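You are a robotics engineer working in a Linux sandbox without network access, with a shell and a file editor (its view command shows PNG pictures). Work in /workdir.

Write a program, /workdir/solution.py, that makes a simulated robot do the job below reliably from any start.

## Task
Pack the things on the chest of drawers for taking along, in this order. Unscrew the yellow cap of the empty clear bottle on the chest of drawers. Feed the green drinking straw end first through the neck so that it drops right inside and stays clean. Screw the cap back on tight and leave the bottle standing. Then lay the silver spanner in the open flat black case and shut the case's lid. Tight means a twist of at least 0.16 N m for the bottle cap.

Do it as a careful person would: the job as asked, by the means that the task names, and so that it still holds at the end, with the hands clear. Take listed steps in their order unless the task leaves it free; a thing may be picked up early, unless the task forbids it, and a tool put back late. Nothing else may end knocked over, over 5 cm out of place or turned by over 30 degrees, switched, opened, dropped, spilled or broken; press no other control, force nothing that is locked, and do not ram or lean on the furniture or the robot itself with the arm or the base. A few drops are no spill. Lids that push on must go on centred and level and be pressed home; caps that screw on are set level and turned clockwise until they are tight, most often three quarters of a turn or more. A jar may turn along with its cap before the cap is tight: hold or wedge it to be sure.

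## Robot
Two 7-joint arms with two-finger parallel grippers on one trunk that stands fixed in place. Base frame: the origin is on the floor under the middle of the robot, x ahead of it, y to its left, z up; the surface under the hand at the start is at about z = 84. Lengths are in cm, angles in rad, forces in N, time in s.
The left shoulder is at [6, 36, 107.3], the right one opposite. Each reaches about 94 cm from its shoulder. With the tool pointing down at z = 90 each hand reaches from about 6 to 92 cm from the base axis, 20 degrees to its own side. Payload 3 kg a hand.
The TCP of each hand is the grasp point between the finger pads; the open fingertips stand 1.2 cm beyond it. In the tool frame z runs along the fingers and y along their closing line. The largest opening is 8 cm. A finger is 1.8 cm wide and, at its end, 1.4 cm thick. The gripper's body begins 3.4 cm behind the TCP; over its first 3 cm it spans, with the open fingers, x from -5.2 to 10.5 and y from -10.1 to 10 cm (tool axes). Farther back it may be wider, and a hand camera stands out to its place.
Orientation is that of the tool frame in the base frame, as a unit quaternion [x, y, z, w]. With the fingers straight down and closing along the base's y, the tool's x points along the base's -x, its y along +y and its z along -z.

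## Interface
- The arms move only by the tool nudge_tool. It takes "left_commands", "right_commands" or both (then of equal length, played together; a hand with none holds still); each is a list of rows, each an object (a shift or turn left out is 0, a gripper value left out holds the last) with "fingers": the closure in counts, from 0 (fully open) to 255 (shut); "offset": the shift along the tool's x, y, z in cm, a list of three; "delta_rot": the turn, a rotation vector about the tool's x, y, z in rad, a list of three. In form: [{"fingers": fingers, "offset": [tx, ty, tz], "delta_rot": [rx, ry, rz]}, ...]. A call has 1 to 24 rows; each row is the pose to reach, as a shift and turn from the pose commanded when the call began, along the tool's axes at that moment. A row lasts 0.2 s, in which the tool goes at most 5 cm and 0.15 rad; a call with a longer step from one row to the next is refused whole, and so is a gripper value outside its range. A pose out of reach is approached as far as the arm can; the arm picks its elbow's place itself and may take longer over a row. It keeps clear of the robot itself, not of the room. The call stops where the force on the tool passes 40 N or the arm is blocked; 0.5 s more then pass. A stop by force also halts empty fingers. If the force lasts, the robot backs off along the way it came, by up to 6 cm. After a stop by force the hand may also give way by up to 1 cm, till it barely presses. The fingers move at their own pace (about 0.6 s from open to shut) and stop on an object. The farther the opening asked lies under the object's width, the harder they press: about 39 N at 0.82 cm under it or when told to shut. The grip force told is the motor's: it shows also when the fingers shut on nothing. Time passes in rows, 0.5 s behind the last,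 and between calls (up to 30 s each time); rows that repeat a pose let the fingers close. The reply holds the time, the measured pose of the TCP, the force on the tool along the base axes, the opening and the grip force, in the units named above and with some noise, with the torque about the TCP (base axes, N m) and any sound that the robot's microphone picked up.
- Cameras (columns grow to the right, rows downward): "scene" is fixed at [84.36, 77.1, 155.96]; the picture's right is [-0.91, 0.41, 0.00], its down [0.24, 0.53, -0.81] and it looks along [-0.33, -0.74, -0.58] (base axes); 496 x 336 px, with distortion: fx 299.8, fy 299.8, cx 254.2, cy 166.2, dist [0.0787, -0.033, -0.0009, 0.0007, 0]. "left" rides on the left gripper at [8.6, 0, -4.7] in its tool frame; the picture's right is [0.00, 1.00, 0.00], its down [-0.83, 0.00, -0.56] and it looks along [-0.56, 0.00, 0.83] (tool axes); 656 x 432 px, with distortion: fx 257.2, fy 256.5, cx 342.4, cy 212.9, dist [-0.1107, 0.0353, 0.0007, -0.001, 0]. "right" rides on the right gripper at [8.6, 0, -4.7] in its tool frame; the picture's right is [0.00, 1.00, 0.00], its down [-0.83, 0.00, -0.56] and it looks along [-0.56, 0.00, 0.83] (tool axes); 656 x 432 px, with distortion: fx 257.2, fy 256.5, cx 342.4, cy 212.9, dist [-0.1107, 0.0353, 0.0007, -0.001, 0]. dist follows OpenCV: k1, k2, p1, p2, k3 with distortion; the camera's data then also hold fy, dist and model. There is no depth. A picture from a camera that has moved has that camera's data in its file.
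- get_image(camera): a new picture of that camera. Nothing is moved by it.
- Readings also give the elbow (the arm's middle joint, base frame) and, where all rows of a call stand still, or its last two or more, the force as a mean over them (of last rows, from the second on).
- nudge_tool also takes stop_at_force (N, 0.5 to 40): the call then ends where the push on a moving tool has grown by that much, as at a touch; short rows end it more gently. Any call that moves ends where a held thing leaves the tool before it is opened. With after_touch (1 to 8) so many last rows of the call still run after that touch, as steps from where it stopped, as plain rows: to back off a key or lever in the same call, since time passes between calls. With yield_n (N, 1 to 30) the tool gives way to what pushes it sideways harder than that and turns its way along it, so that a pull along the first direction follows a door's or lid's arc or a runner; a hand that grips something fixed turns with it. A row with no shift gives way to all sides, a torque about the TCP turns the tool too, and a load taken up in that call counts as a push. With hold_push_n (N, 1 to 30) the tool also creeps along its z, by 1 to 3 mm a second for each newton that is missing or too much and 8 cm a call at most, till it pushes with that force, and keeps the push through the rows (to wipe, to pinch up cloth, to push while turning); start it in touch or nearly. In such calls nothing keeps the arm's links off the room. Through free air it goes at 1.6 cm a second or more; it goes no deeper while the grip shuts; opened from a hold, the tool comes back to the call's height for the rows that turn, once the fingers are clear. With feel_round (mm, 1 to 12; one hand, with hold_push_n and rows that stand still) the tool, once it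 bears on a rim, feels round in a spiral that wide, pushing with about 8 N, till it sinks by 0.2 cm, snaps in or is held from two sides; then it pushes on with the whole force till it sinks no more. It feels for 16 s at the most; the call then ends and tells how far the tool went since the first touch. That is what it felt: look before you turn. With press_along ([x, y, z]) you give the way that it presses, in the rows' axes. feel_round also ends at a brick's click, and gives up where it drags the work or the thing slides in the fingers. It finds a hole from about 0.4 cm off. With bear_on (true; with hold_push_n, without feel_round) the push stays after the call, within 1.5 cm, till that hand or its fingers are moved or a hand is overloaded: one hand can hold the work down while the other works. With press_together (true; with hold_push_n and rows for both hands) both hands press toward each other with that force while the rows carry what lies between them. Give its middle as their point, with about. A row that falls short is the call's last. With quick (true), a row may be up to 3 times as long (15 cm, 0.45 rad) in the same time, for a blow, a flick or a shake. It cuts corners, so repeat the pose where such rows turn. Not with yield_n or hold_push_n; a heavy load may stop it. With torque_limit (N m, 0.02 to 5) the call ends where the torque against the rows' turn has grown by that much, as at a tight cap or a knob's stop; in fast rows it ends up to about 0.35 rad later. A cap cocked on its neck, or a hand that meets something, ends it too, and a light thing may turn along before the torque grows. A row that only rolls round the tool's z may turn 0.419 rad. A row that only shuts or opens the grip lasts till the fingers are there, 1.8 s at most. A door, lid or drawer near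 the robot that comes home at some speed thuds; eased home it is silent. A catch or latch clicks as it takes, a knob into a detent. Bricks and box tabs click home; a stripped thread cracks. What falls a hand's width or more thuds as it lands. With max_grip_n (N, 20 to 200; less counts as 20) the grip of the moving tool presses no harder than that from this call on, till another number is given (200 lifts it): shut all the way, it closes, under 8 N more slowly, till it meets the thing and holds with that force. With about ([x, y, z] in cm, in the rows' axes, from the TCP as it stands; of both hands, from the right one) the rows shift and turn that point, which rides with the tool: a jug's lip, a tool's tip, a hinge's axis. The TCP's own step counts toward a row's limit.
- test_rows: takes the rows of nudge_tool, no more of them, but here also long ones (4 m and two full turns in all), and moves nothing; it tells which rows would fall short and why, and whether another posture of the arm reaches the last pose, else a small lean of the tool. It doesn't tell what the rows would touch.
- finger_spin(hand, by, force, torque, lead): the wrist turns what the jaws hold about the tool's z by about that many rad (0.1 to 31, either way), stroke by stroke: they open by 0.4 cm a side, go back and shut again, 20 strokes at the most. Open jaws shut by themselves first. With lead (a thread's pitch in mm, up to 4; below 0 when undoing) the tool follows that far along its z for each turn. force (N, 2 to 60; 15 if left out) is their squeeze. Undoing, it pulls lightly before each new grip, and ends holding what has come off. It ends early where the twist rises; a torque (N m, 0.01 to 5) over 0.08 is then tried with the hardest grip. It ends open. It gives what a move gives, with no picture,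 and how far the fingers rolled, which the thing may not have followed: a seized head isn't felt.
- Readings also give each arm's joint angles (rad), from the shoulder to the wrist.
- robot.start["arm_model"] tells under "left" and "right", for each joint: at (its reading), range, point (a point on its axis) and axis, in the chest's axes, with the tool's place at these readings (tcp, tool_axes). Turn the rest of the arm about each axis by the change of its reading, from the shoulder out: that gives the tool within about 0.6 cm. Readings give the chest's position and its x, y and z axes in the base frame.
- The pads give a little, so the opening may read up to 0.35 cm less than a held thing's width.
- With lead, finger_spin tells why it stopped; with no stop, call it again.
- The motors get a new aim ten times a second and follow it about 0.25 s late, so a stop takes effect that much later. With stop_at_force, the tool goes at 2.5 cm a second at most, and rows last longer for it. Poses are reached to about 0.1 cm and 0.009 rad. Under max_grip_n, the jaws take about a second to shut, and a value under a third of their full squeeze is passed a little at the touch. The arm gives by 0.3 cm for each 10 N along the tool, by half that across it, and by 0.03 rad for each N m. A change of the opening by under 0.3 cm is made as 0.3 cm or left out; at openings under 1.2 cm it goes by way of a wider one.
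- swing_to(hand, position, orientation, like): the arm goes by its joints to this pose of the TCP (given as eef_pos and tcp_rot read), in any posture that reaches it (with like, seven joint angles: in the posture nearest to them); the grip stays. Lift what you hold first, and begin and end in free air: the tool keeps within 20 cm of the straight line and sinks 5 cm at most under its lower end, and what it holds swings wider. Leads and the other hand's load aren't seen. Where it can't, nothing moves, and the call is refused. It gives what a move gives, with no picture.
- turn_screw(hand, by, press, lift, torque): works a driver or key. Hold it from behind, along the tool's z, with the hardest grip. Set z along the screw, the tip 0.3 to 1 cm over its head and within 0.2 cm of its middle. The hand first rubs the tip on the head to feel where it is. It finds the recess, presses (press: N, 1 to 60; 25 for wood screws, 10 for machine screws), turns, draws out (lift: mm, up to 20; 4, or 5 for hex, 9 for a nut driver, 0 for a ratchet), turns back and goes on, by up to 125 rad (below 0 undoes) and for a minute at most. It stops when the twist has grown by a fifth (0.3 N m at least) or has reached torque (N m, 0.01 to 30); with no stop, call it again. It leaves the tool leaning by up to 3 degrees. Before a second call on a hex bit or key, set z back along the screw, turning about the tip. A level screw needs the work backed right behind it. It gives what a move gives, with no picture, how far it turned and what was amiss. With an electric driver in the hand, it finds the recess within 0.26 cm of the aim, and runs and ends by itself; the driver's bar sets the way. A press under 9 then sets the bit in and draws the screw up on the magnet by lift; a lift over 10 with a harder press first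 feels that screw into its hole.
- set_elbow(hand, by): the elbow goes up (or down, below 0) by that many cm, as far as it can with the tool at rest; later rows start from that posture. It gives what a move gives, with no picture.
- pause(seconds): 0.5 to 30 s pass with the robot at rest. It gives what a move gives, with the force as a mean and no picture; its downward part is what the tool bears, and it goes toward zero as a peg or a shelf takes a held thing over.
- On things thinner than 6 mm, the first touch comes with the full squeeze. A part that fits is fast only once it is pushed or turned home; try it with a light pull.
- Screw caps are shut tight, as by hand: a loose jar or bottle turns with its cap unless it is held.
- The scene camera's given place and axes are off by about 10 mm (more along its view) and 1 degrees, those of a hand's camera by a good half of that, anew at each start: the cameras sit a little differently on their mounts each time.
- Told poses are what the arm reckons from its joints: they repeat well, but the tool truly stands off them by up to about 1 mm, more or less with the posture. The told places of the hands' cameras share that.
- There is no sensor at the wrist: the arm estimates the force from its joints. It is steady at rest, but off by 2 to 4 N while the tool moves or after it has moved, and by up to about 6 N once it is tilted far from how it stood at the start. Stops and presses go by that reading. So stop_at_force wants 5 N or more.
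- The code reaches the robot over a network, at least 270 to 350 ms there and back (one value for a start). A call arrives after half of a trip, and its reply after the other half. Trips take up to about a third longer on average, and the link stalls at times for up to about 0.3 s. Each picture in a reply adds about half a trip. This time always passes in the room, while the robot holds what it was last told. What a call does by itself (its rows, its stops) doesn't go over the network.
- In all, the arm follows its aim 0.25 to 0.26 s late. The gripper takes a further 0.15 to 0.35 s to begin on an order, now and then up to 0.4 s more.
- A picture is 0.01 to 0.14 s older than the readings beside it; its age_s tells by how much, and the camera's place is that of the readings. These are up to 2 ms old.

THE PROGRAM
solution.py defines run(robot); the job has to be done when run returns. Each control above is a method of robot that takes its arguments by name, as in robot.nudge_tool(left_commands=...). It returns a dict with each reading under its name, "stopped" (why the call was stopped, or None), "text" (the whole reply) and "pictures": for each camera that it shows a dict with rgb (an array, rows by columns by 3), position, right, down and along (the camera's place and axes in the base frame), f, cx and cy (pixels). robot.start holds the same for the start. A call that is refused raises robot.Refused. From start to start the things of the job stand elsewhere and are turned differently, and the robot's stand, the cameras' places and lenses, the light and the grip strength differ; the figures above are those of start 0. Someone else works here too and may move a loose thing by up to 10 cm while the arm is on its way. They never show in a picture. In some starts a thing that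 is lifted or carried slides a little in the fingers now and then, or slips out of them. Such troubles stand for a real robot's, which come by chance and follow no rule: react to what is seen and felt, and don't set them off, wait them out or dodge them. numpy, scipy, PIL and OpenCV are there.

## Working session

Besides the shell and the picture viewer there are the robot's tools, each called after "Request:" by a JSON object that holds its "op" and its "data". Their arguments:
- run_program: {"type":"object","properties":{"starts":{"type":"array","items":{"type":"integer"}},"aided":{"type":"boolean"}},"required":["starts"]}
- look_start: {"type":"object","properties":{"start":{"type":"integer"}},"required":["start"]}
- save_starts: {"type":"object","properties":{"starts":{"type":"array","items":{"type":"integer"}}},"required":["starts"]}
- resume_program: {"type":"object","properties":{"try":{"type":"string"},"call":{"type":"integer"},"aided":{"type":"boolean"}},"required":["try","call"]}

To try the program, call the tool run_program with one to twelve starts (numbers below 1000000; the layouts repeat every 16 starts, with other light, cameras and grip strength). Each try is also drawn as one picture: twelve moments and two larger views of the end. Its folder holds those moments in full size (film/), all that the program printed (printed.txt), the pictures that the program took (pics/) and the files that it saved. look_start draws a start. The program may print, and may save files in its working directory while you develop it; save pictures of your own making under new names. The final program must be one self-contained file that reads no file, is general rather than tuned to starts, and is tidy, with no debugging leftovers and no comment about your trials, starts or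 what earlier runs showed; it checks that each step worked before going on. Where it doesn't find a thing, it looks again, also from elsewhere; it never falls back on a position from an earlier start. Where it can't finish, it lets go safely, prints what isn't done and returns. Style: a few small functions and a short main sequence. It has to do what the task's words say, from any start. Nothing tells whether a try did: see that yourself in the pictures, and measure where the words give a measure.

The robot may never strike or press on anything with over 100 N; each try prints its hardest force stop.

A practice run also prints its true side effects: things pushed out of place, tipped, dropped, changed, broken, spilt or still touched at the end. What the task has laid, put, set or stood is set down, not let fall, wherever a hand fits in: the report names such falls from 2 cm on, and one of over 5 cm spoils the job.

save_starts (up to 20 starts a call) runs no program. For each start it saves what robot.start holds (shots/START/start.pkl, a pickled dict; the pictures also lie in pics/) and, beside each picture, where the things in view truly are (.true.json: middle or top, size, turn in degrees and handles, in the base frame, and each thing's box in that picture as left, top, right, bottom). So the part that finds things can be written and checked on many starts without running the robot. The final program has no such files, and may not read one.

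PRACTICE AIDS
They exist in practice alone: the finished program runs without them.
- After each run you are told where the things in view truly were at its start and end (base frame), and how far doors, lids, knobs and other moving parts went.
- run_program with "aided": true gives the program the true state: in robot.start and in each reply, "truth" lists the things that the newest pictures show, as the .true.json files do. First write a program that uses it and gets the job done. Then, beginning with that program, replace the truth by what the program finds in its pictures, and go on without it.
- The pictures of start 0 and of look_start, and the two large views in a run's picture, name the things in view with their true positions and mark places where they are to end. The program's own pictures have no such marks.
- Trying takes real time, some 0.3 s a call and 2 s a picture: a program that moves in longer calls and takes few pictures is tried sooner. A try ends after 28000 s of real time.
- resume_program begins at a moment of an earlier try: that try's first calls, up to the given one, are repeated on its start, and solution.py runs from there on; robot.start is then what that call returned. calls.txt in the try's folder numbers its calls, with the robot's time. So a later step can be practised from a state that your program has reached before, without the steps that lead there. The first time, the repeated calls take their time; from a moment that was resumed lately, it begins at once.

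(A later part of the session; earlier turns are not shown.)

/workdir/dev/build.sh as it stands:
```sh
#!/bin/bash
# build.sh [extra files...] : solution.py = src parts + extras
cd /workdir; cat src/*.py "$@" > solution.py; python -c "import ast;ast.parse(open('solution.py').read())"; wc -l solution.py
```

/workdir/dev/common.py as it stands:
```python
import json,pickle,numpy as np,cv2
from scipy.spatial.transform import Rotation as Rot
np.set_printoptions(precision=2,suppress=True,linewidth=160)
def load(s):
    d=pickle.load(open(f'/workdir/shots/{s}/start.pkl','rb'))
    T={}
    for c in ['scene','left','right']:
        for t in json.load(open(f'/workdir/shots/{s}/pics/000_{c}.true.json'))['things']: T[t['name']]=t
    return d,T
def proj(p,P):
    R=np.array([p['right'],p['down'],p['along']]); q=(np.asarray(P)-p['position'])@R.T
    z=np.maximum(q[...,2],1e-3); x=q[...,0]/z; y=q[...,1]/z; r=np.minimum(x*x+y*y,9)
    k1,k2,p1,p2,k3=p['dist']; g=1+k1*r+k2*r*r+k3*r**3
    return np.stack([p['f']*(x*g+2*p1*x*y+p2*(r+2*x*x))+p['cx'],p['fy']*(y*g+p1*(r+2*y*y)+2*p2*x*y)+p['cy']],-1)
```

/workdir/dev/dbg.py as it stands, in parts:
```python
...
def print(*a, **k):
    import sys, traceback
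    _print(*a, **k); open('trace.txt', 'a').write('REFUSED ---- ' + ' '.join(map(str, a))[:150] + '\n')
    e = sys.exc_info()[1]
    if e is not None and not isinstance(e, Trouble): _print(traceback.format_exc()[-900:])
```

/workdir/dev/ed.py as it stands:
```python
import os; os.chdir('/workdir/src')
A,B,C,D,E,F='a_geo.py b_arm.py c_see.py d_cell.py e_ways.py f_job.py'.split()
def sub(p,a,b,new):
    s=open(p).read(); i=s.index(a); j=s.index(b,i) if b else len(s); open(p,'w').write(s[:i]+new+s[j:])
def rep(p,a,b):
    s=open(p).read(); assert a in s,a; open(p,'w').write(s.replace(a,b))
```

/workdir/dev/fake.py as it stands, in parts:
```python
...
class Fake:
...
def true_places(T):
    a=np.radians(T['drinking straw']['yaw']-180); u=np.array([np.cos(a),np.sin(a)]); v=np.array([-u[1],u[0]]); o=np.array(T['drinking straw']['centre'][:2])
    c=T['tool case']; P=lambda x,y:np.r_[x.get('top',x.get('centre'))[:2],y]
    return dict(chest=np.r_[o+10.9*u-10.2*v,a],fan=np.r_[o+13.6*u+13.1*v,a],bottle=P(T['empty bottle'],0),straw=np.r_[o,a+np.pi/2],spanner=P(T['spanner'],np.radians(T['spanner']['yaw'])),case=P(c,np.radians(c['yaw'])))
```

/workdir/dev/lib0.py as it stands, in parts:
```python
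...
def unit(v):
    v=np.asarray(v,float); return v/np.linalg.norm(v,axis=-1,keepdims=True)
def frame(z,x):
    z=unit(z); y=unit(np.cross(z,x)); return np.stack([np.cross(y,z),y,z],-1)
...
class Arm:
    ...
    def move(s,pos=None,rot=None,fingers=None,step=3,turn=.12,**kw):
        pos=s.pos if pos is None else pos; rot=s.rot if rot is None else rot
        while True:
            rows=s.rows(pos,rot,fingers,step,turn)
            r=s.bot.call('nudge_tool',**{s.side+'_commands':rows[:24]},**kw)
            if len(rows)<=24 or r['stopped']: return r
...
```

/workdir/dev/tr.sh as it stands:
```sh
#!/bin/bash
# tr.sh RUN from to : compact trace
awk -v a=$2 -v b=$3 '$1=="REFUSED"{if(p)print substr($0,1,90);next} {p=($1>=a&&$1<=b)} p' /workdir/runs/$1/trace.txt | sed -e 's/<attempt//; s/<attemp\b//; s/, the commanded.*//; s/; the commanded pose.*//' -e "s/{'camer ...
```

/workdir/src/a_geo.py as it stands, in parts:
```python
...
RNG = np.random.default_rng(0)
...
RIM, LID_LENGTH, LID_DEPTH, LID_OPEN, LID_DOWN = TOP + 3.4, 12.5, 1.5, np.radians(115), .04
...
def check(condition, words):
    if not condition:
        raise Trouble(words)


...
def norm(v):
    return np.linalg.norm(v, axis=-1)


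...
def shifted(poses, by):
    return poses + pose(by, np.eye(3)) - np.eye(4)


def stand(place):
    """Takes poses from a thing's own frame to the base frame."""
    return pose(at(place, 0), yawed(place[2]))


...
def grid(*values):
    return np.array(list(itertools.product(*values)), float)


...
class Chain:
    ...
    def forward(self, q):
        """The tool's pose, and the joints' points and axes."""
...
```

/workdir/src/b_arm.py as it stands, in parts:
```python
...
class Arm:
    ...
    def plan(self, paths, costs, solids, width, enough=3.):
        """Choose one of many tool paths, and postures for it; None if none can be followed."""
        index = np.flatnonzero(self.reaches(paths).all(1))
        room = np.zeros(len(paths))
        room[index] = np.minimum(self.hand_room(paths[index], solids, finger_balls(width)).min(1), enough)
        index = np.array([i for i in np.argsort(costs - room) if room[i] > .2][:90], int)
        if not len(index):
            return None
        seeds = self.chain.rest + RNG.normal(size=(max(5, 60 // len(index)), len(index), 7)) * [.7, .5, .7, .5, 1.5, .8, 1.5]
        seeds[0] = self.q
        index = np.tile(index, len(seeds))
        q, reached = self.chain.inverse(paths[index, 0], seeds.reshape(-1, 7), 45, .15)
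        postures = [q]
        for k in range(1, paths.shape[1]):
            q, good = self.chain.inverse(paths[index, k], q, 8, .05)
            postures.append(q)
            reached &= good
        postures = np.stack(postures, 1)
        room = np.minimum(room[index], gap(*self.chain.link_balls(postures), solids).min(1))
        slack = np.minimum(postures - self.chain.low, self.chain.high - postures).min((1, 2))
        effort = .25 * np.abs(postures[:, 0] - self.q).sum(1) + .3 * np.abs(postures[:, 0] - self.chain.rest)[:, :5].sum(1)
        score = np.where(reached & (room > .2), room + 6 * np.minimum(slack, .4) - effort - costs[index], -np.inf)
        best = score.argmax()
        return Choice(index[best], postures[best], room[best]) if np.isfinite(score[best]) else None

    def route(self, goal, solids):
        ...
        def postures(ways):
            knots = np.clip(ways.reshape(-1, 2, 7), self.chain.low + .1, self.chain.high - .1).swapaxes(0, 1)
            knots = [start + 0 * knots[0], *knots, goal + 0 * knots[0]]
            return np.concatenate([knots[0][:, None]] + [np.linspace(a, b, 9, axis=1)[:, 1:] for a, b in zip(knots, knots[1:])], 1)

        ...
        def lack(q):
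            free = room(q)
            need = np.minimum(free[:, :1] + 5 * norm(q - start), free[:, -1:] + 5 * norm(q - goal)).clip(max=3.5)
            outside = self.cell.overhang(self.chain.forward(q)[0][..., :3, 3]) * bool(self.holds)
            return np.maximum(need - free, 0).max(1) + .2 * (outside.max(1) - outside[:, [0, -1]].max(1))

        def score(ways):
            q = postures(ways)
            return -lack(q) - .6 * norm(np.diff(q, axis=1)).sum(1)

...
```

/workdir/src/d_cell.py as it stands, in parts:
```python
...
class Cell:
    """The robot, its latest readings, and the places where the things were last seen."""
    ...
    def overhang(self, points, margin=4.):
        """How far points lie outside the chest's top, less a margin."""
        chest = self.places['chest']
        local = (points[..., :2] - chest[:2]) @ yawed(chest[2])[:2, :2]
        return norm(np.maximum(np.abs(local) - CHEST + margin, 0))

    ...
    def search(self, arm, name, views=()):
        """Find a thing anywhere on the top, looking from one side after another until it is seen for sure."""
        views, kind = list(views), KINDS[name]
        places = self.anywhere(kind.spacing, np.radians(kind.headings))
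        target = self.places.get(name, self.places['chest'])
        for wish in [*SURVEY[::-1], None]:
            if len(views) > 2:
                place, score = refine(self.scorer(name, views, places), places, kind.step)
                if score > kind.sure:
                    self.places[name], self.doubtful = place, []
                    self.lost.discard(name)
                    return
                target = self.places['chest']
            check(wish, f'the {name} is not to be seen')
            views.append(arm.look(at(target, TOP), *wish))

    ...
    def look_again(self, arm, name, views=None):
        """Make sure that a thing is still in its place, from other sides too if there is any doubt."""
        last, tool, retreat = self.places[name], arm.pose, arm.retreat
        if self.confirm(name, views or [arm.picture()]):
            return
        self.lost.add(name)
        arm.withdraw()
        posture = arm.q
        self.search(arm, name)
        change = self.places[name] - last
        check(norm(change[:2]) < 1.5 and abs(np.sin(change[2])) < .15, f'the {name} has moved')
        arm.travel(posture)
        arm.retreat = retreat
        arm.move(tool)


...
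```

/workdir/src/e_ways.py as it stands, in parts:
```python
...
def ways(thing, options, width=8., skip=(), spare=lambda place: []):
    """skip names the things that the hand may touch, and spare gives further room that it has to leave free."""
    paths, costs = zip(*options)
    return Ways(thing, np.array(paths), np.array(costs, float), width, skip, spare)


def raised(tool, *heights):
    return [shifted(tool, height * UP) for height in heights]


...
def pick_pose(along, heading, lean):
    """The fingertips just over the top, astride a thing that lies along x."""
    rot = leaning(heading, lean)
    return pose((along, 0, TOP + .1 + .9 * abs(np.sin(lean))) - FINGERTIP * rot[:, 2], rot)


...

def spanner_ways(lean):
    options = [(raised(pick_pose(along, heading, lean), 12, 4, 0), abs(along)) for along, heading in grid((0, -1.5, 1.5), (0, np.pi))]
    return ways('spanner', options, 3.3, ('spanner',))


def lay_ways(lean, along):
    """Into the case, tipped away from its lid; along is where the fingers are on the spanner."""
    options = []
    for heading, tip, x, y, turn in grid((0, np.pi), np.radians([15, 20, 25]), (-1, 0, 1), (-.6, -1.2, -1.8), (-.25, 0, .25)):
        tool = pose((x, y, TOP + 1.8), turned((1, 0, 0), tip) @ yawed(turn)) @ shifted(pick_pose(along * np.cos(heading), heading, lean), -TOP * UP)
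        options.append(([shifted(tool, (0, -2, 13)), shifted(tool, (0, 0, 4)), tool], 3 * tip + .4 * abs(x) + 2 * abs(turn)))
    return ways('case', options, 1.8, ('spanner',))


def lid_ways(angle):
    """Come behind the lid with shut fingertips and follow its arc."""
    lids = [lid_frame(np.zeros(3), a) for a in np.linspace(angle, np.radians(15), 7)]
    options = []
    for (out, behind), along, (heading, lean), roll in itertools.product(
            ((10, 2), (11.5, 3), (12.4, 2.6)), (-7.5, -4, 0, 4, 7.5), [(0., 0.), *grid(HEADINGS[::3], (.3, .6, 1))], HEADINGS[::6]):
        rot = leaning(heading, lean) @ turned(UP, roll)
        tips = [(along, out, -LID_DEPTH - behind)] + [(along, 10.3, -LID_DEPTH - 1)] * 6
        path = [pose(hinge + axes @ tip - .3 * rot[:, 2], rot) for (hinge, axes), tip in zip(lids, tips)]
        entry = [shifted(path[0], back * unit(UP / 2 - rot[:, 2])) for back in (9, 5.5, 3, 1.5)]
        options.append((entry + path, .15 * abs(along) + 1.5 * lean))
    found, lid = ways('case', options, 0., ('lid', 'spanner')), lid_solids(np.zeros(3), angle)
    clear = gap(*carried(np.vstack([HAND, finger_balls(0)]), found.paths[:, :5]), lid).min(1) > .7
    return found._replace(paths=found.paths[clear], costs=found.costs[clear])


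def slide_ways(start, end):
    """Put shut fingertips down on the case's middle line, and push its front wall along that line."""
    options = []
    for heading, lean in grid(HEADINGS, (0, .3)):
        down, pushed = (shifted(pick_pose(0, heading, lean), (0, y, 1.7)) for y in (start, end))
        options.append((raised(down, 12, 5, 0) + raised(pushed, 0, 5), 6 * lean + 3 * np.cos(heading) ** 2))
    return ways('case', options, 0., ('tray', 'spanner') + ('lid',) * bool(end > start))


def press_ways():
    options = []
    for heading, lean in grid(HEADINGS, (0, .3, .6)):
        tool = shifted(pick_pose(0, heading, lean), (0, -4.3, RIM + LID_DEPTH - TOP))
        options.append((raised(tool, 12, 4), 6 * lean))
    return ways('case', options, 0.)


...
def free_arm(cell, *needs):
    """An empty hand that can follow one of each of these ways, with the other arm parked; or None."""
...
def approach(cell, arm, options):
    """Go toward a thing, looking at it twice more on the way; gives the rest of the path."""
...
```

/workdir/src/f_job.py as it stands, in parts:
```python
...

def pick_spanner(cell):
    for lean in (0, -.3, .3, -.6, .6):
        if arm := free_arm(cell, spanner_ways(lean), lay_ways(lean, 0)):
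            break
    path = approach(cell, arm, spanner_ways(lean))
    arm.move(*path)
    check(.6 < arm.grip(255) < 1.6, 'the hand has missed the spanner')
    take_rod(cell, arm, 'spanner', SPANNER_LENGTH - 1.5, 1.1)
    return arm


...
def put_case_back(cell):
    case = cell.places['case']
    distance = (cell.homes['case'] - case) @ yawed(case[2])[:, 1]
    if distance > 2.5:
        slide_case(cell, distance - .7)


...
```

Request:
{"op": "run_program", "data": {"starts": [2,34,18], "aided": true}}

```text
start 2: the program ran to its end; ended at 101 s after 64 calls; force stops 0; side effects: none; picture: runs/032_start2/film.png
truly, at the start (base frame, cm): empty bottle middle [74.8, -8.8, 95.2], turned 48.0 degrees; drinking straw middle [81.1, 17.5, 84.3], turned 135.0 degrees; spare bottle top [74.8, -8.8, 84.4], turned 48.0 degrees; spanner middle [56.7, -1.0, 84.3], turned 127.0 degrees; tool case top [62.8, -23.9, 84.4], turned 147.0 degrees; tool case lid middle [57.2, -32.6, 92.8], turned to 115.0 degrees (shut 0.0, open 115.0); bottle cap middle [74.8, -8.8, 106.0], turned 48.0 degrees
truly, at the end (base frame, cm): empty bottle middle [74.8, -8.8, 95.2], turned 48.0 degrees; drinking straw middle [81.1, 17.5, 84.3], turned 135.0 degrees; spare bottle top [74.8, -8.8, 84.4], turned 48.0 degrees; spanner middle [56.7, -1.0, 84.3], turned 127.0 degrees; tool case top [64.5, -21.6, 84.4], turned 147.0 degrees; tool case lid middle [58.8, -30.2, 92.8], turned to 115.0 degrees (shut 0.0, open 115.0); tool case middle [64.5, -21.6, 85.7], turned 147.0 degrees; bottle cap middle [74.8, -8.8, 106.0], turned 48.0 degrees
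truly, parts that move: tool case lid turns from 0 (shut) to 115 (open) degrees: 115 at the start, 85.5 to 115 on the way, 115 at the end; top chest drawer slides from 0 (shut) to 343 (open) mm: 0 at the start, 0 to 0 on the way, 0 at the end
tool z [ 0.    0.3  -0.95] y [ 1. -0. -0.]
slow 115.0 111:-3.3 z87.4 100:-3.3 z87.4
edge 115.0 99:-0.5 z87.4 89:-0.5 z87.4
in 115.0 107:-2.8 z87.4 103:-4.1 z87.4
in2 115.0 115:-4.8 z87.4 115:-7.8 z87.4
inslow 115.0 96:-0.7 z87.4 86:-0.7 z87.4
plain 115.0 110:-3.3 z87.4 100:-3.3 z87.4

start 34: the program ran to its end; ended at 102 s after 66 calls; force stops 0; side effects: none; picture: runs/032_start34/film.png
truly, at the start (base frame, cm): empty bottle middle [74.8, -8.8, 95.2], turned 48.0 degrees; drinking straw middle [81.1, 17.5, 84.3], turned 135.0 degrees; spare bottle top [74.8, -8.8, 84.4], turned 48.0 degrees; spanner middle [56.7, -1.0, 84.3], turned 127.0 degrees; tool case top [62.8, -23.9, 84.4], turned 147.0 degrees; tool case lid middle [57.2, -32.6, 92.8], turned to 115.0 degrees (shut 0.0, open 115.0); bottle cap middle [74.8, -8.8, 106.0], turned 48.0 degrees
truly, at the end (base frame, cm): empty bottle middle [74.8, -8.8, 95.2], turned 48.0 degrees; drinking straw middle [81.1, 17.5, 84.3], turned 135.0 degrees; spare bottle top [74.8, -8.8, 84.4], turned 48.0 degrees; spanner middle [56.7, -1.0, 84.3], turned 127.0 degrees; tool case top [64.6, -21.9, 84.4], turned 147.0 degrees; tool case lid middle [59.0, -30.6, 92.8], turned to 115.0 degrees (shut 0.0, open 115.0); tool case middle [64.6, -21.9, 85.7], turned 147.0 degrees; bottle cap middle [74.8, -8.8, 106.0], turned 48.0 degrees
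truly, parts that move: tool case lid turns from 0 (shut) to 115 (open) degrees: 115 at the start, 89.3 to 115 on the way, 115 at the end; top chest drawer slides from 0 (shut) to 343 (open) mm: 0 at the start, 0 to 0 on the way, 0 at the end
tool z [-0.    0.29 -0.96] y [ 1.  0. -0.]
slow 115.0 111:-3.6 z87.4 101:-3.6 z87.4
edge 115.0 101:-0.7 z87.4 89:-0.7 z87.4
in 115.0 109:-3.0 z87.4 105:-4.4 z87.4
in2 115.0 115:-5.0 z87.4 115:-8.0 z87.3
inslow 115.0 103:-2.1 z87.4 110:-5.4 z87.4
plain 115.0 109:-3.1 z87.4 99:-3.1 z87.4

start 18: the program ran to its end; ended at 101 s after 66 calls; force stops 0; side effects: none; picture: runs/032_start18/film.png
truly, at the start (base frame, cm): empty bottle middle [74.8, -8.8, 95.2], turned 48.0 degrees; drinking straw middle [81.1, 17.5, 84.3], turned 135.0 degrees; spare bottle top [74.8, -8.8, 84.4], turned 48.0 degrees; spanner middle [56.7, -1.0, 84.3], turned 127.0 degrees; tool case top [62.8, -23.9, 84.4], turned 147.0 degrees; tool case lid middle [57.2, -32.6, 92.8], turned to 115.0 degrees (shut 0.0, open 115.0); bottle cap middle [74.8, -8.8, 106.0], turned 48.0 degrees
truly, at the end (base frame, cm): empty bottle middle [74.8, -8.8, 95.2], turned 48.0 degrees; drinking straw middle [81.1, 17.5, 84.3], turned 135.0 degrees; spare bottle top [74.8, -8.8, 84.4], turned 48.0 degrees; spanner middle [56.7, -1.0, 84.3], turned 127.0 degrees; tool case top [64.2, -21.7, 84.4], turned 148.0 degrees; tool case lid middle [58.7, -30.5, 92.8], turned to 115.0 degrees (shut 0.0, open 115.0); tool case middle [64.2, -21.7, 85.7], turned 148.0 degrees; bottle cap middle [74.8, -8.8, 106.0], turned 48.0 degrees
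truly, parts that move: tool case lid turns from 0 (shut) to 115 (open) degrees: 115 at the start, 88.4 to 115 on the way, 115 at the end; top chest drawer slides from 0 (shut) to 343 (open) mm: 0 at the start, 0 to 0 on the way, 0 at the end
tool z [ 0.    0.29 -0.96] y [1. 0. 0.]
slow 115.0 109:-2.9 z87.4 98:-2.9 z87.4
edge 115.0 99:-0.4 z87.4 88:-0.4 z87.4
in 115.0 101:-1.6 z87.4 91:-1.6 z87.4
in2 115.0 115:-4.9 z87.4 115:-7.6 z87.4
inslow 115.0 101:-1.5 z87.4 90:-1.5 z87.4
plain 115.0 110:-3.1 z87.4 99:-3.1 z87.4
```

```bash
cd /workdir/dev; python - <<'E'
from ed import *
rep(E,'''    """Come behind the lid with shut fingertips and follow its arc."""''','''    """Come behind the lid with shut fingertips and follow the arc of its edge; a push lower down drags the case."""''')
rep(E,"[(along, 10.3, -LID_DEPTH - 1)] * 6","[(along, 12.1 - .5 * lean, -LID_DEPTH - 1)] * 2 + [(along, 11.3, -LID_DEPTH - 1)] * 4")
rep(E,".15 * abs(along) + 1.5 * lean",".4 * abs(along) + 1.5 * lean + rot[1, 2]")
sub(E,'def slide_ways','def press_ways','''def slide_ways(start, end):
    """Put spread fingertips down on both sides of the case's middle line, and push its front wall along that line."""
    options = []
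    for heading, lean, aside in grid((-np.pi / 2, np.pi / 2), (0, -.25, .25, -.5, .5), (0, -1.5, 1.5)):
        down, pushed = (shifted(pick_pose(aside, heading, lean), (0, y, 1.7)) for y in (start, end))
        options.append((raised(down, 12, 5, 0) + raised(pushed, 0, 5), 6 * abs(lean) + abs(aside)))
    return ways('case', options, 6., ('tray', 'spanner') + ('lid',) * bool(end > start))


''')
sub(E,'def spanner_ways','def lay_ways','')
sub(E,'def lid_ways','def lid_ways','''def spanner_ways(lean, case):
    """Down on the spanner, so that the hand can go straight on into the case, whose pose is given in the spanner's frame."""
    options, lay = [], lay_ways(lean, 0)
    for along, heading in grid((0, -1.5, 1.5, -3.2, 3.2), (0, np.pi)):
        pick = raised(pick_pose(along, heading, lean), 12, 4, 0)
        for i in RNG.choice(len(lay.paths), 24, replace=False):
            turn = Rot.from_matrix((np.linalg.inv(pick[0]) @ case @ lay.paths[i, 0])[:3, :3]).magnitude()
            options.append(([*pick, *case @ lay.paths[i]], abs(along) + turn + lay.costs[i]))
    return ways('spanner', options, 3.3, ('spanner',))


''')
sub(F,'def pick_spanner','    check(.6 <','''def pick_spanner(cell):
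    case = np.linalg.inv(stand(cell.places['spanner'])) @ stand(cell.places['case'])
    for lean in (0, -.3, .3, -.6, .6):
        options = spanner_ways(lean, case)
        if arm := free_arm(cell, options):
            break
    path = approach(cell, arm, options)
    arm.move(path[0])
''')
rep(B,"effort = .25 * np.abs(postures[:, 0] - self.q).sum(1) + .3 * np.abs(postures[:, 0] - self.chain.rest)[:, :5].sum(1)",
"""effort = (1.5 if self.holds else .25) * np.abs(postures[:, 0] - self.q).sum(1)
        effort += .3 * np.abs(postures[:, 0] - self.chain.rest)[:, :5].sum(1)""")
rep(B,"""            return -lack(q) - .6 * norm(np.diff(q, axis=1)).sum(1)""","""            height = self.chain.forward(q)[0][..., 2, 3].max(1) if self.holds else 0
            return -lack(q) - .6 * norm(np.diff(q, axis=1)).sum(1) - .04 * height""")
rep(D,"""                if score > kind.sure:
""","""                if score > kind.sure:
                    if name in self.places and (name != 'case' or self.lid == LID_DOWN):
                        place[2] -= np.pi * round((place[2] - self.places[name][2]) / np.pi)
""")
rep(D,"abs(np.sin(change[2])) < .15","np.cos(change[2]) > .99")
rep(F,"    if distance > 2.5:\n        slide_case","    if distance > 3:\n        slide_case")
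E
cat > t_carry.py <<'E'
from logs import *
from fake import *
import time
def mk(n,jit=0,rng=None):
    f=Fake(n,Chain); cell=Cell(f); cell.places=true_places(f.T); cell.look_again=lambda *a,**k:None
    return f,cell
if __name__=='__main__':
  for n in range(16):
    out=[]
    for rep in range(2):
        f,cell=mk(n); del cell.places['straw']; t0=time.time()
        tracks=[]
        old=Arm.route
        def route(self,goal,solids):
            r=old(self,goal,solids)
            if self.holds: tracks.append(self.chain.forward(r[0])[0][:,:3,3])
            return r
        Arm.route=route; g=Arm.grip
        def grip(self,c,force=200):
            g(self,225 if c==255 else c); return self.width
        Arm.grip=grip
        try:
            arm=pick_spanner(cell); q0=arm.q; T0=f.t
            middle, axis = arm.load[:, :3].mean(0), unit(arm.load[-1, :3] - arm.load[0, :3])
            approach(cell, arm, lay_ways(-np.arctan(axis[2] / axis[0]), middle[0]))
            p=np.vstack(tracks)
            out.append(f"{arm.side[0]} along{middle[0]:.1f} lean{axis[2]:.1f} zmax{p[:,2].max():.0f} len{norm(np.diff(p,axis=0)).sum():.0f} over{cell.overhang(p,0).max():.0f} dq{np.abs(arm.q-q0).sum():.1f} cpu{time.time()-t0:.0f}")
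        except Trouble as e: out.append(str(e))
        Arm.route=old; Arm.grip=g
    print(n,' | '.join(out),flush=True)
E
python t_carry.py
```

```text
0 r along0.0 lean0.0 zmax108 len40 over0 dq2.9 cpu3 | r along0.0 lean0.0 zmax100 len38 over2 dq2.9 cpu2
1 r along0.0 lean0.0 zmax100 len22 over0 dq2.3 cpu1 | r along0.0 lean0.0 zmax100 len22 over0 dq2.3 cpu1
2 r along0.0 lean0.0 zmax100 len27 over0 dq1.4 cpu2 | r along-0.0 lean0.0 zmax100 len32 over0 dq1.4 cpu2
3 r along-0.0 lean0.0 zmax115 len51 over0 dq2.4 cpu2 | r along-0.0 lean0.0 zmax107 len42 over0 dq2.4 cpu2
4 r along0.0 lean0.0 zmax100 len18 over0 dq2.3 cpu1 | r along0.0 lean0.0 zmax100 len18 over0 dq2.3 cpu1
5 r along0.0 lean0.0 zmax103 len38 over0 dq1.5 cpu1 | r along0.0 lean0.0 zmax106 len34 over0 dq1.5 cpu1
6 r along-0.0 lean0.0 zmax102 len40 over0 dq1.9 cpu2 | r along-0.0 lean0.0 zmax108 len46 over0 dq1.9 cpu2
7 r along-1.5 lean0.0 zmax100 len20 over0 dq1.0 cpu0 | r along-3.2 lean0.0 zmax100 len19 over0 dq0.9 cpu0
8 r along0.0 lean0.0 zmax105 len40 over0 dq2.9 cpu2 | r along0.0 lean0.0 zmax103 len36 over0 dq3.0 cpu2
9 r along0.0 lean0.0 zmax100 len11 over0 dq1.3 cpu1 | r along0.0 lean0.0 zmax100 len11 over0 dq1.2 cpu1
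10 r along-0.0 lean0.0 zmax119 len58 over0 dq3.0 cpu1 | r along-0.0 lean0.0 zmax105 len42 over0 dq3.1 cpu1
11 r along-0.0 lean0.0 zmax115 len53 over0 dq3.8 cpu1 | r along1.5 lean0.0 zmax107 len51 over0 dq3.7 cpu1
12 r along-0.0 lean0.0 zmax100 len12 over0 dq1.2 cpu1 | r along-0.0 lean0.0 zmax100 len12 over0 dq1.2 cpu1
13 r along0.0 lean0.0 zmax100 len19 over0 dq1.6 cpu1 | r along0.0 lean0.0 zmax100 len19 over0 dq1.8 cpu1
14 r along-0.0 lean0.0 zmax100 len20 over0 dq2.1 cpu1 | r along-0.0 lean0.0 zmax100 len20 over0 dq2.1 cpu1
15 r along0.0 lean0.0 zmax100 len26 over0 dq2.5 cpu1 | r along0.0 lean0.0 zmax100 len26 over0 dq2.5 cpu1
```

```bash
cd /workdir; python - <<'E'
import sys; sys.path.insert(0,'dev')
from ed import *
rep(E,"abs(along) + turn + lay.costs[i]","1.5 * abs(along) + turn + lay.costs[i]")
E
for s in 41 42 43; do echo == $s; n=$(grep "grip<pick_straw" runs/021_start$s/trace.txt | sed -n 2p | cut -d' ' -f1); dev/tr.sh 021_start$s $n $((n+17)) 140; ls -la runs/021_start$s/log.pkls; done
```

```text
== 41
80 t178.9 grip<pick_straw<feed_straw L [71.73,14.9,85.28] F[0.9,2.1,0.2] w0.63 g0.6 
81 t181.1 move<take_rod<pick_straw<feed_straw L  [71.73,14.88,93.32] F[1.0,-0.4,-1.8] w0.63 g1.0 
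82 t184.2 swing<feed_straw L  [65.46,7.69,111.4] F[1.2,1.4,-1.5] w0.63 g0.5  dq0.04
83 t186.2 swing<feed_straw L  [62.21,10.79,126.34] F[-0.2,0.6,-1.8] w0.63 g1.1  dq0.00
84 t188.3 swing<feed_straw L  [58.72,6.56,129.71] F[-0.1,1.3,-3.0] w0.63 g0.6  dq0.00
85 t188.3 picture<feed_straw L [58.72,6.56,129.71] F[-0.1,1.3,-3.0] w0.63 g0.6  pic27
86 t188.3 picture<feed_straw R [68.81,-8.45,124.56] F[-0.3,-1.4,1.6] w3.04 g31.9  pic28
87 t193.3 swing<look<search<look_again<feed_straw R  [50.67,-10.03,140.25] F[-0.5,-2.0,0.2] w3.04 g32.7  dq0.01
88 t195.2 swing<look<search<look_again<feed_straw R  [46.71,-3.16,128.19] F[0.6,-1.5,-0.4] w3.04 g32.4  dq0.12
89 t197.6 swing<look<search<look_again<feed_straw R  [46.96,6.6,110.91] F[-0.9,-1.3,0.9] w3.04 g32.1  dq0.01
90 t197.6 picture<look<search<look_again<feed_straw R [46.96,6.6,110.91] F[-0.9,-1.3,0.9] w3.04 g32.1  pic29
91 t201.4 swing<look<search<look_again<feed_straw R  [46.45,-0.54,120.64] F[-0.8,-1.1,-2.0] w3.04 g32.3  dq0.03
92 t201.4 picture<look<search<look_again<feed_straw R [46.45,-0.54,120.64] F[-0.8,-1.1,-2.0] w3.04 g32.3  pic30
93 t204.6 swing<look<search<look_again<feed_straw R  [48.57,1.06,107.08] F[-1.4,-1.8,0.6] w3.04 g32.4  dq0.03
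94 t204.6 picture<look<search<look_again<feed_straw R [48.57,1.06,107.08] F[-1.4,-1.8,0.6] w3.04 g32.4  pic31
95 t208.6 swing<look_again<feed_straw R  [58.27,-12.63,110.54] F[0.4,-0.2,-0.2] w3.04 g32.4  dq0.05
96 t210.5 swing<look_again<feed_straw R  [65.09,-6.23,116.41] F[0.7,-0.8,-0.8] w3.04 g31.8  dq0.03
97 t213.3 swing<look_again<feed_straw R  [68.89,-8.42,124.52] F[0.0,-1.6,2.4] w3.04 g31.7  dq0.01
== 42
80 t183.1 grip<pick_straw<feed_straw L [75.27,11.72,85.28] F[-0.8,-2.0,0.4] w0.63 g1.4 
81 t185.1 move<take_rod<pick_straw<feed_straw L  [75.24,11.74,93.27] F[-0.7,-0.4,1.3] w0.63 g0.6 
82 t187.9 swing<feed_straw L  [64.29,8.48,107.54] F[-1.9,-1.5,0.1] w0.63 g1.1  dq0.01
83 t189.8 swing<feed_straw L  [60.39,7.05,111.51] F[-0.5,-0.7,-0.1] w0.63 g0.9  dq0.03
84 t191.8 swing<feed_straw L  [58.36,-2.58,129.84] F[-1.3,0.2,-0.1] w0.63 g0.4  dq0.06
85 t191.8 picture<feed_straw L [58.36,-2.58,129.84] F[-1.3,0.2,-0.1] w0.63 g0.4  pic27
86 t191.8 picture<feed_straw R [65.42,-17.55,126.33] F[2.1,-2.0,-1.0] w3.0 g31.7  pic28
87 t196.7 swing<look<search<look_again<feed_straw R  [56.13,-17.24,120.73] F[0.6,-1.3,-0.8] w3.0 g30.7  dq0.08
88 t199.0 swing<look<search<look_again<feed_straw R  [49.4,-13.29,115.05] F[-0.2,-1.9,-0.6] w3.0 g31.0  dq0.02
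89 t201.4 swing<look<search<look_again<feed_straw R  [44.71,-0.42,110.44] F[-0.3,-1.5,-1.0] w3.0 g31.7  dq0.06
90 t201.4 picture<look<search<look_again<feed_straw R [44.71,-0.42,110.44] F[-0.3,-1.5,-1.0] w3.0 g31.7  pic29
91 t205.3 swing<look<search<look_again<feed_straw R  [45.65,-6.67,115.3] F[-0.2,-2.0,-2.0] w3.0 g30.7  dq0.02
92 t205.3 picture<look<search<look_again<feed_straw R [45.65,-6.67,115.3] F[-0.2,-2.0,-2.0] w3.0 g30.7  pic30
93 t208.0 swing<look<search<look_again<feed_straw R  [49.09,-9.07,108.09] F[0.9,-1.3,-0.2] w3.0 g30.9  dq0.02
94 t208.0 picture<look<search<look_again<feed_straw R [49.09,-9.07,108.09] F[0.9,-1.3,-0.2] w3.0 g30.9  pic31
95 t212.1 swing<look_again<feed_straw R  [56.36,-15.42,116.73] F[1.5,-1.9,-1.6] w3.0 g31.3  dq0.07
96 t214.1 swing<look_again<feed_straw R  [61.27,-18.4,122.58] F[0.8,-1.2,-1.1] w3.0 g31.2  dq0.15
97 t216.2 swing<look_again<feed_straw R  [65.29,-17.59,126.39] F[1.2,-0.6,-1.5] w3.0 g31.0  dq0.05
== 43
78 t178.5 grip<pick_straw<feed_straw L [71.64,15.17,85.29] F[0.0,1.0,-1.2] w0.62 g0.8 
79 t180.7 move<take_rod<pick_straw<feed_straw L  [71.68,15.28,93.27] F[1.3,0.2,-0.1] w0.62 g0.8 
80 t184.1 swing<feed_straw L  [71.08,5.17,103.62] F[1.6,0.2,-1.7] w0.62 g0.9  dq0.02
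81 t186.9 swing<feed_straw L  [60.84,5.67,115.6] F[-0.5,1.4,-0.8] w0.62 g0.6  dq0.01
82 t189.1 swing<feed_straw L  [59.07,5.94,129.84] F[-1.0,-1.0,-1.7] w0.62 g1.2  dq0.02
83 t189.1 picture<feed_straw L [59.07,5.94,129.84] F[-1.0,-1.0,-1.7] w0.62 g1.2  pic27
84 t189.1 picture<feed_straw R [65.8,-9.03,124.95] F[0.5,-1.3,0.1] w3.02 g33.5  pic28
85 t193.7 swing<look<search<look_again<feed_straw R  [64.39,-19.99,119.41] F[0.8,-1.3,0.0] w3.02 g32.7  dq0.01
86 t195.9 swing<look<search<look_again<feed_straw R  [42.65,-3.65,138.37] F[0.9,-1.8,-0.8] w3.02 g33.0  dq0.06
87 t198.1 swing<look<search<look_again<feed_straw R  [47.25,4.38,110.98] F[-0.6,-0.5,1.2] w3.02 g32.8  dq0.11
88 t198.1 picture<look<search<look_again<feed_straw R [47.25,4.38,110.98] F[-0.6,-0.5,1.2] w3.02 g32.8  pic29
89 t201.6 swing<look<search<look_again<feed_straw R  [47.34,-1.79,117.55] F[-0.8,-0.3,0.5] w3.02 g33.1  dq0.03
90 t201.6 picture<look<search<look_again<feed_straw R [47.34,-1.79,117.55] F[-0.8,-0.3,0.5] w3.02 g33.1  pic30
91 t203.9 swing<look<search<look_again<feed_straw R  [50.66,-0.69,107.23] F[-0.1,-1.0,1.5] w3.02 g32.5  dq0.02
92 t203.9 picture<look<search<look_again<feed_straw R [50.66,-0.69,107.23] F[-0.1,-1.0,1.5] w3.02 g32.5  pic31
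93 t207.4 swing<look_again<feed_straw R  [50.87,-3.51,115.04] F[-0.2,-0.7,0.8] w3.02 g32.6  dq0.01
94 t209.1 swing<look_again<feed_straw R  [55.48,-8.71,120.97] F[1.2,0.4,-0.4] w3.02 g33.5  dq0.08
95 t211.0 swing<look_again<feed_straw R  [65.7,-8.92,124.97] F[0.6,-0.5,0.3] w3.02 g32.9  dq0.03ls: cannot access 'runs/021_start41/log.pkls': No such file or directory
ls: cannot access 'runs/021_start42/log.pkls': No such file or directory
ls: cannot access 'runs/021_start43/log.pkls': No such file or directory
```

```bash
cd /workdir; dev/tr.sh 021_start41 98 112 140; dev/build.sh dev/dbg.py; df -h /workdir | tail -1
```

```text
98 t214.4 move<look_again<feed_straw R  [68.75,-8.42,124.6] F[0.6,-0.7,4.3] w3.04 g32.2 
99 t217.0 move<feed_straw L  [58.69,6.62,122.62] F[0.9,1.9,-1.9] w0.63 g0.5 
100 t217.0 picture<feed_straw L [58.69,6.62,122.62] F[0.9,1.9,-1.9] w0.63 g0.5  pic32
101 t217.0 picture<feed_straw R [68.74,-8.44,124.59] F[0.2,-1.2,4.4] w3.04 g31.7  pic33
REFUSED ---- feed_straw: the straw is not to be seen in the hand
102 t219.3 move<withdraw<clear_hands<recover L  [58.73,6.57,125.96] F[1.5,2.4,-3.2] w0.63 g1.3 
103 t221.2 swing<look<watch_neck<feed_straw R  [68.18,-6.43,122.13] F[-2.0,-2.0,3.2] w3.04 g32.0  dq0.01
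104 t221.2 picture<look<watch_neck<feed_straw R [68.18,-6.43,122.13] F[-2.0,-2.0,3.2] w3.04 g32.0  pic34
105 t223.0 swing<feed_straw L  [58.96,6.44,129.76] F[1.3,2.0,-2.7] w0.63 g0.5  dq0.00
106 t223.0 picture<feed_straw L [58.96,6.44,129.76] F[1.3,2.0,-2.7] w0.63 g0.5  pic35
107 t223.0 picture<feed_straw R [68.18,-6.49,122.06] F[-0.7,-1.5,2.9] w3.04 g31.6  pic36
108 t227.7 swing<look<search<look_again<feed_straw R  [51.97,-2.26,137.19] F[-0.9,-0.8,1.3] w3.04 g31.7  dq0.03
109 t230.1 swing<look<search<look_again<feed_straw R  [46.2,2.16,131.35] F[-1.2,-0.9,-0.1] w3.04 g31.6  dq0.02
110 t232.7 swing<look<search<look_again<feed_straw R  [45.15,7.41,110.43] F[-0.4,-1.6,-0.2] w3.04 g31.9  dq0.04
111 t232.7 picture<look<search<look_again<feed_straw R [45.15,7.41,110.43] F[-0.4,-1.6,-0.2] w3.04 g31.9  pic37
112 t237.0 swing<look<search<look_again<feed_straw R  [49.52,-3.09,117.14] F[-0.1,-0.1,-1.6] w3.04 g32.0  dq0.03
1523 solution.py
/dev/vda        252G  2.2G   80G   3% /
```

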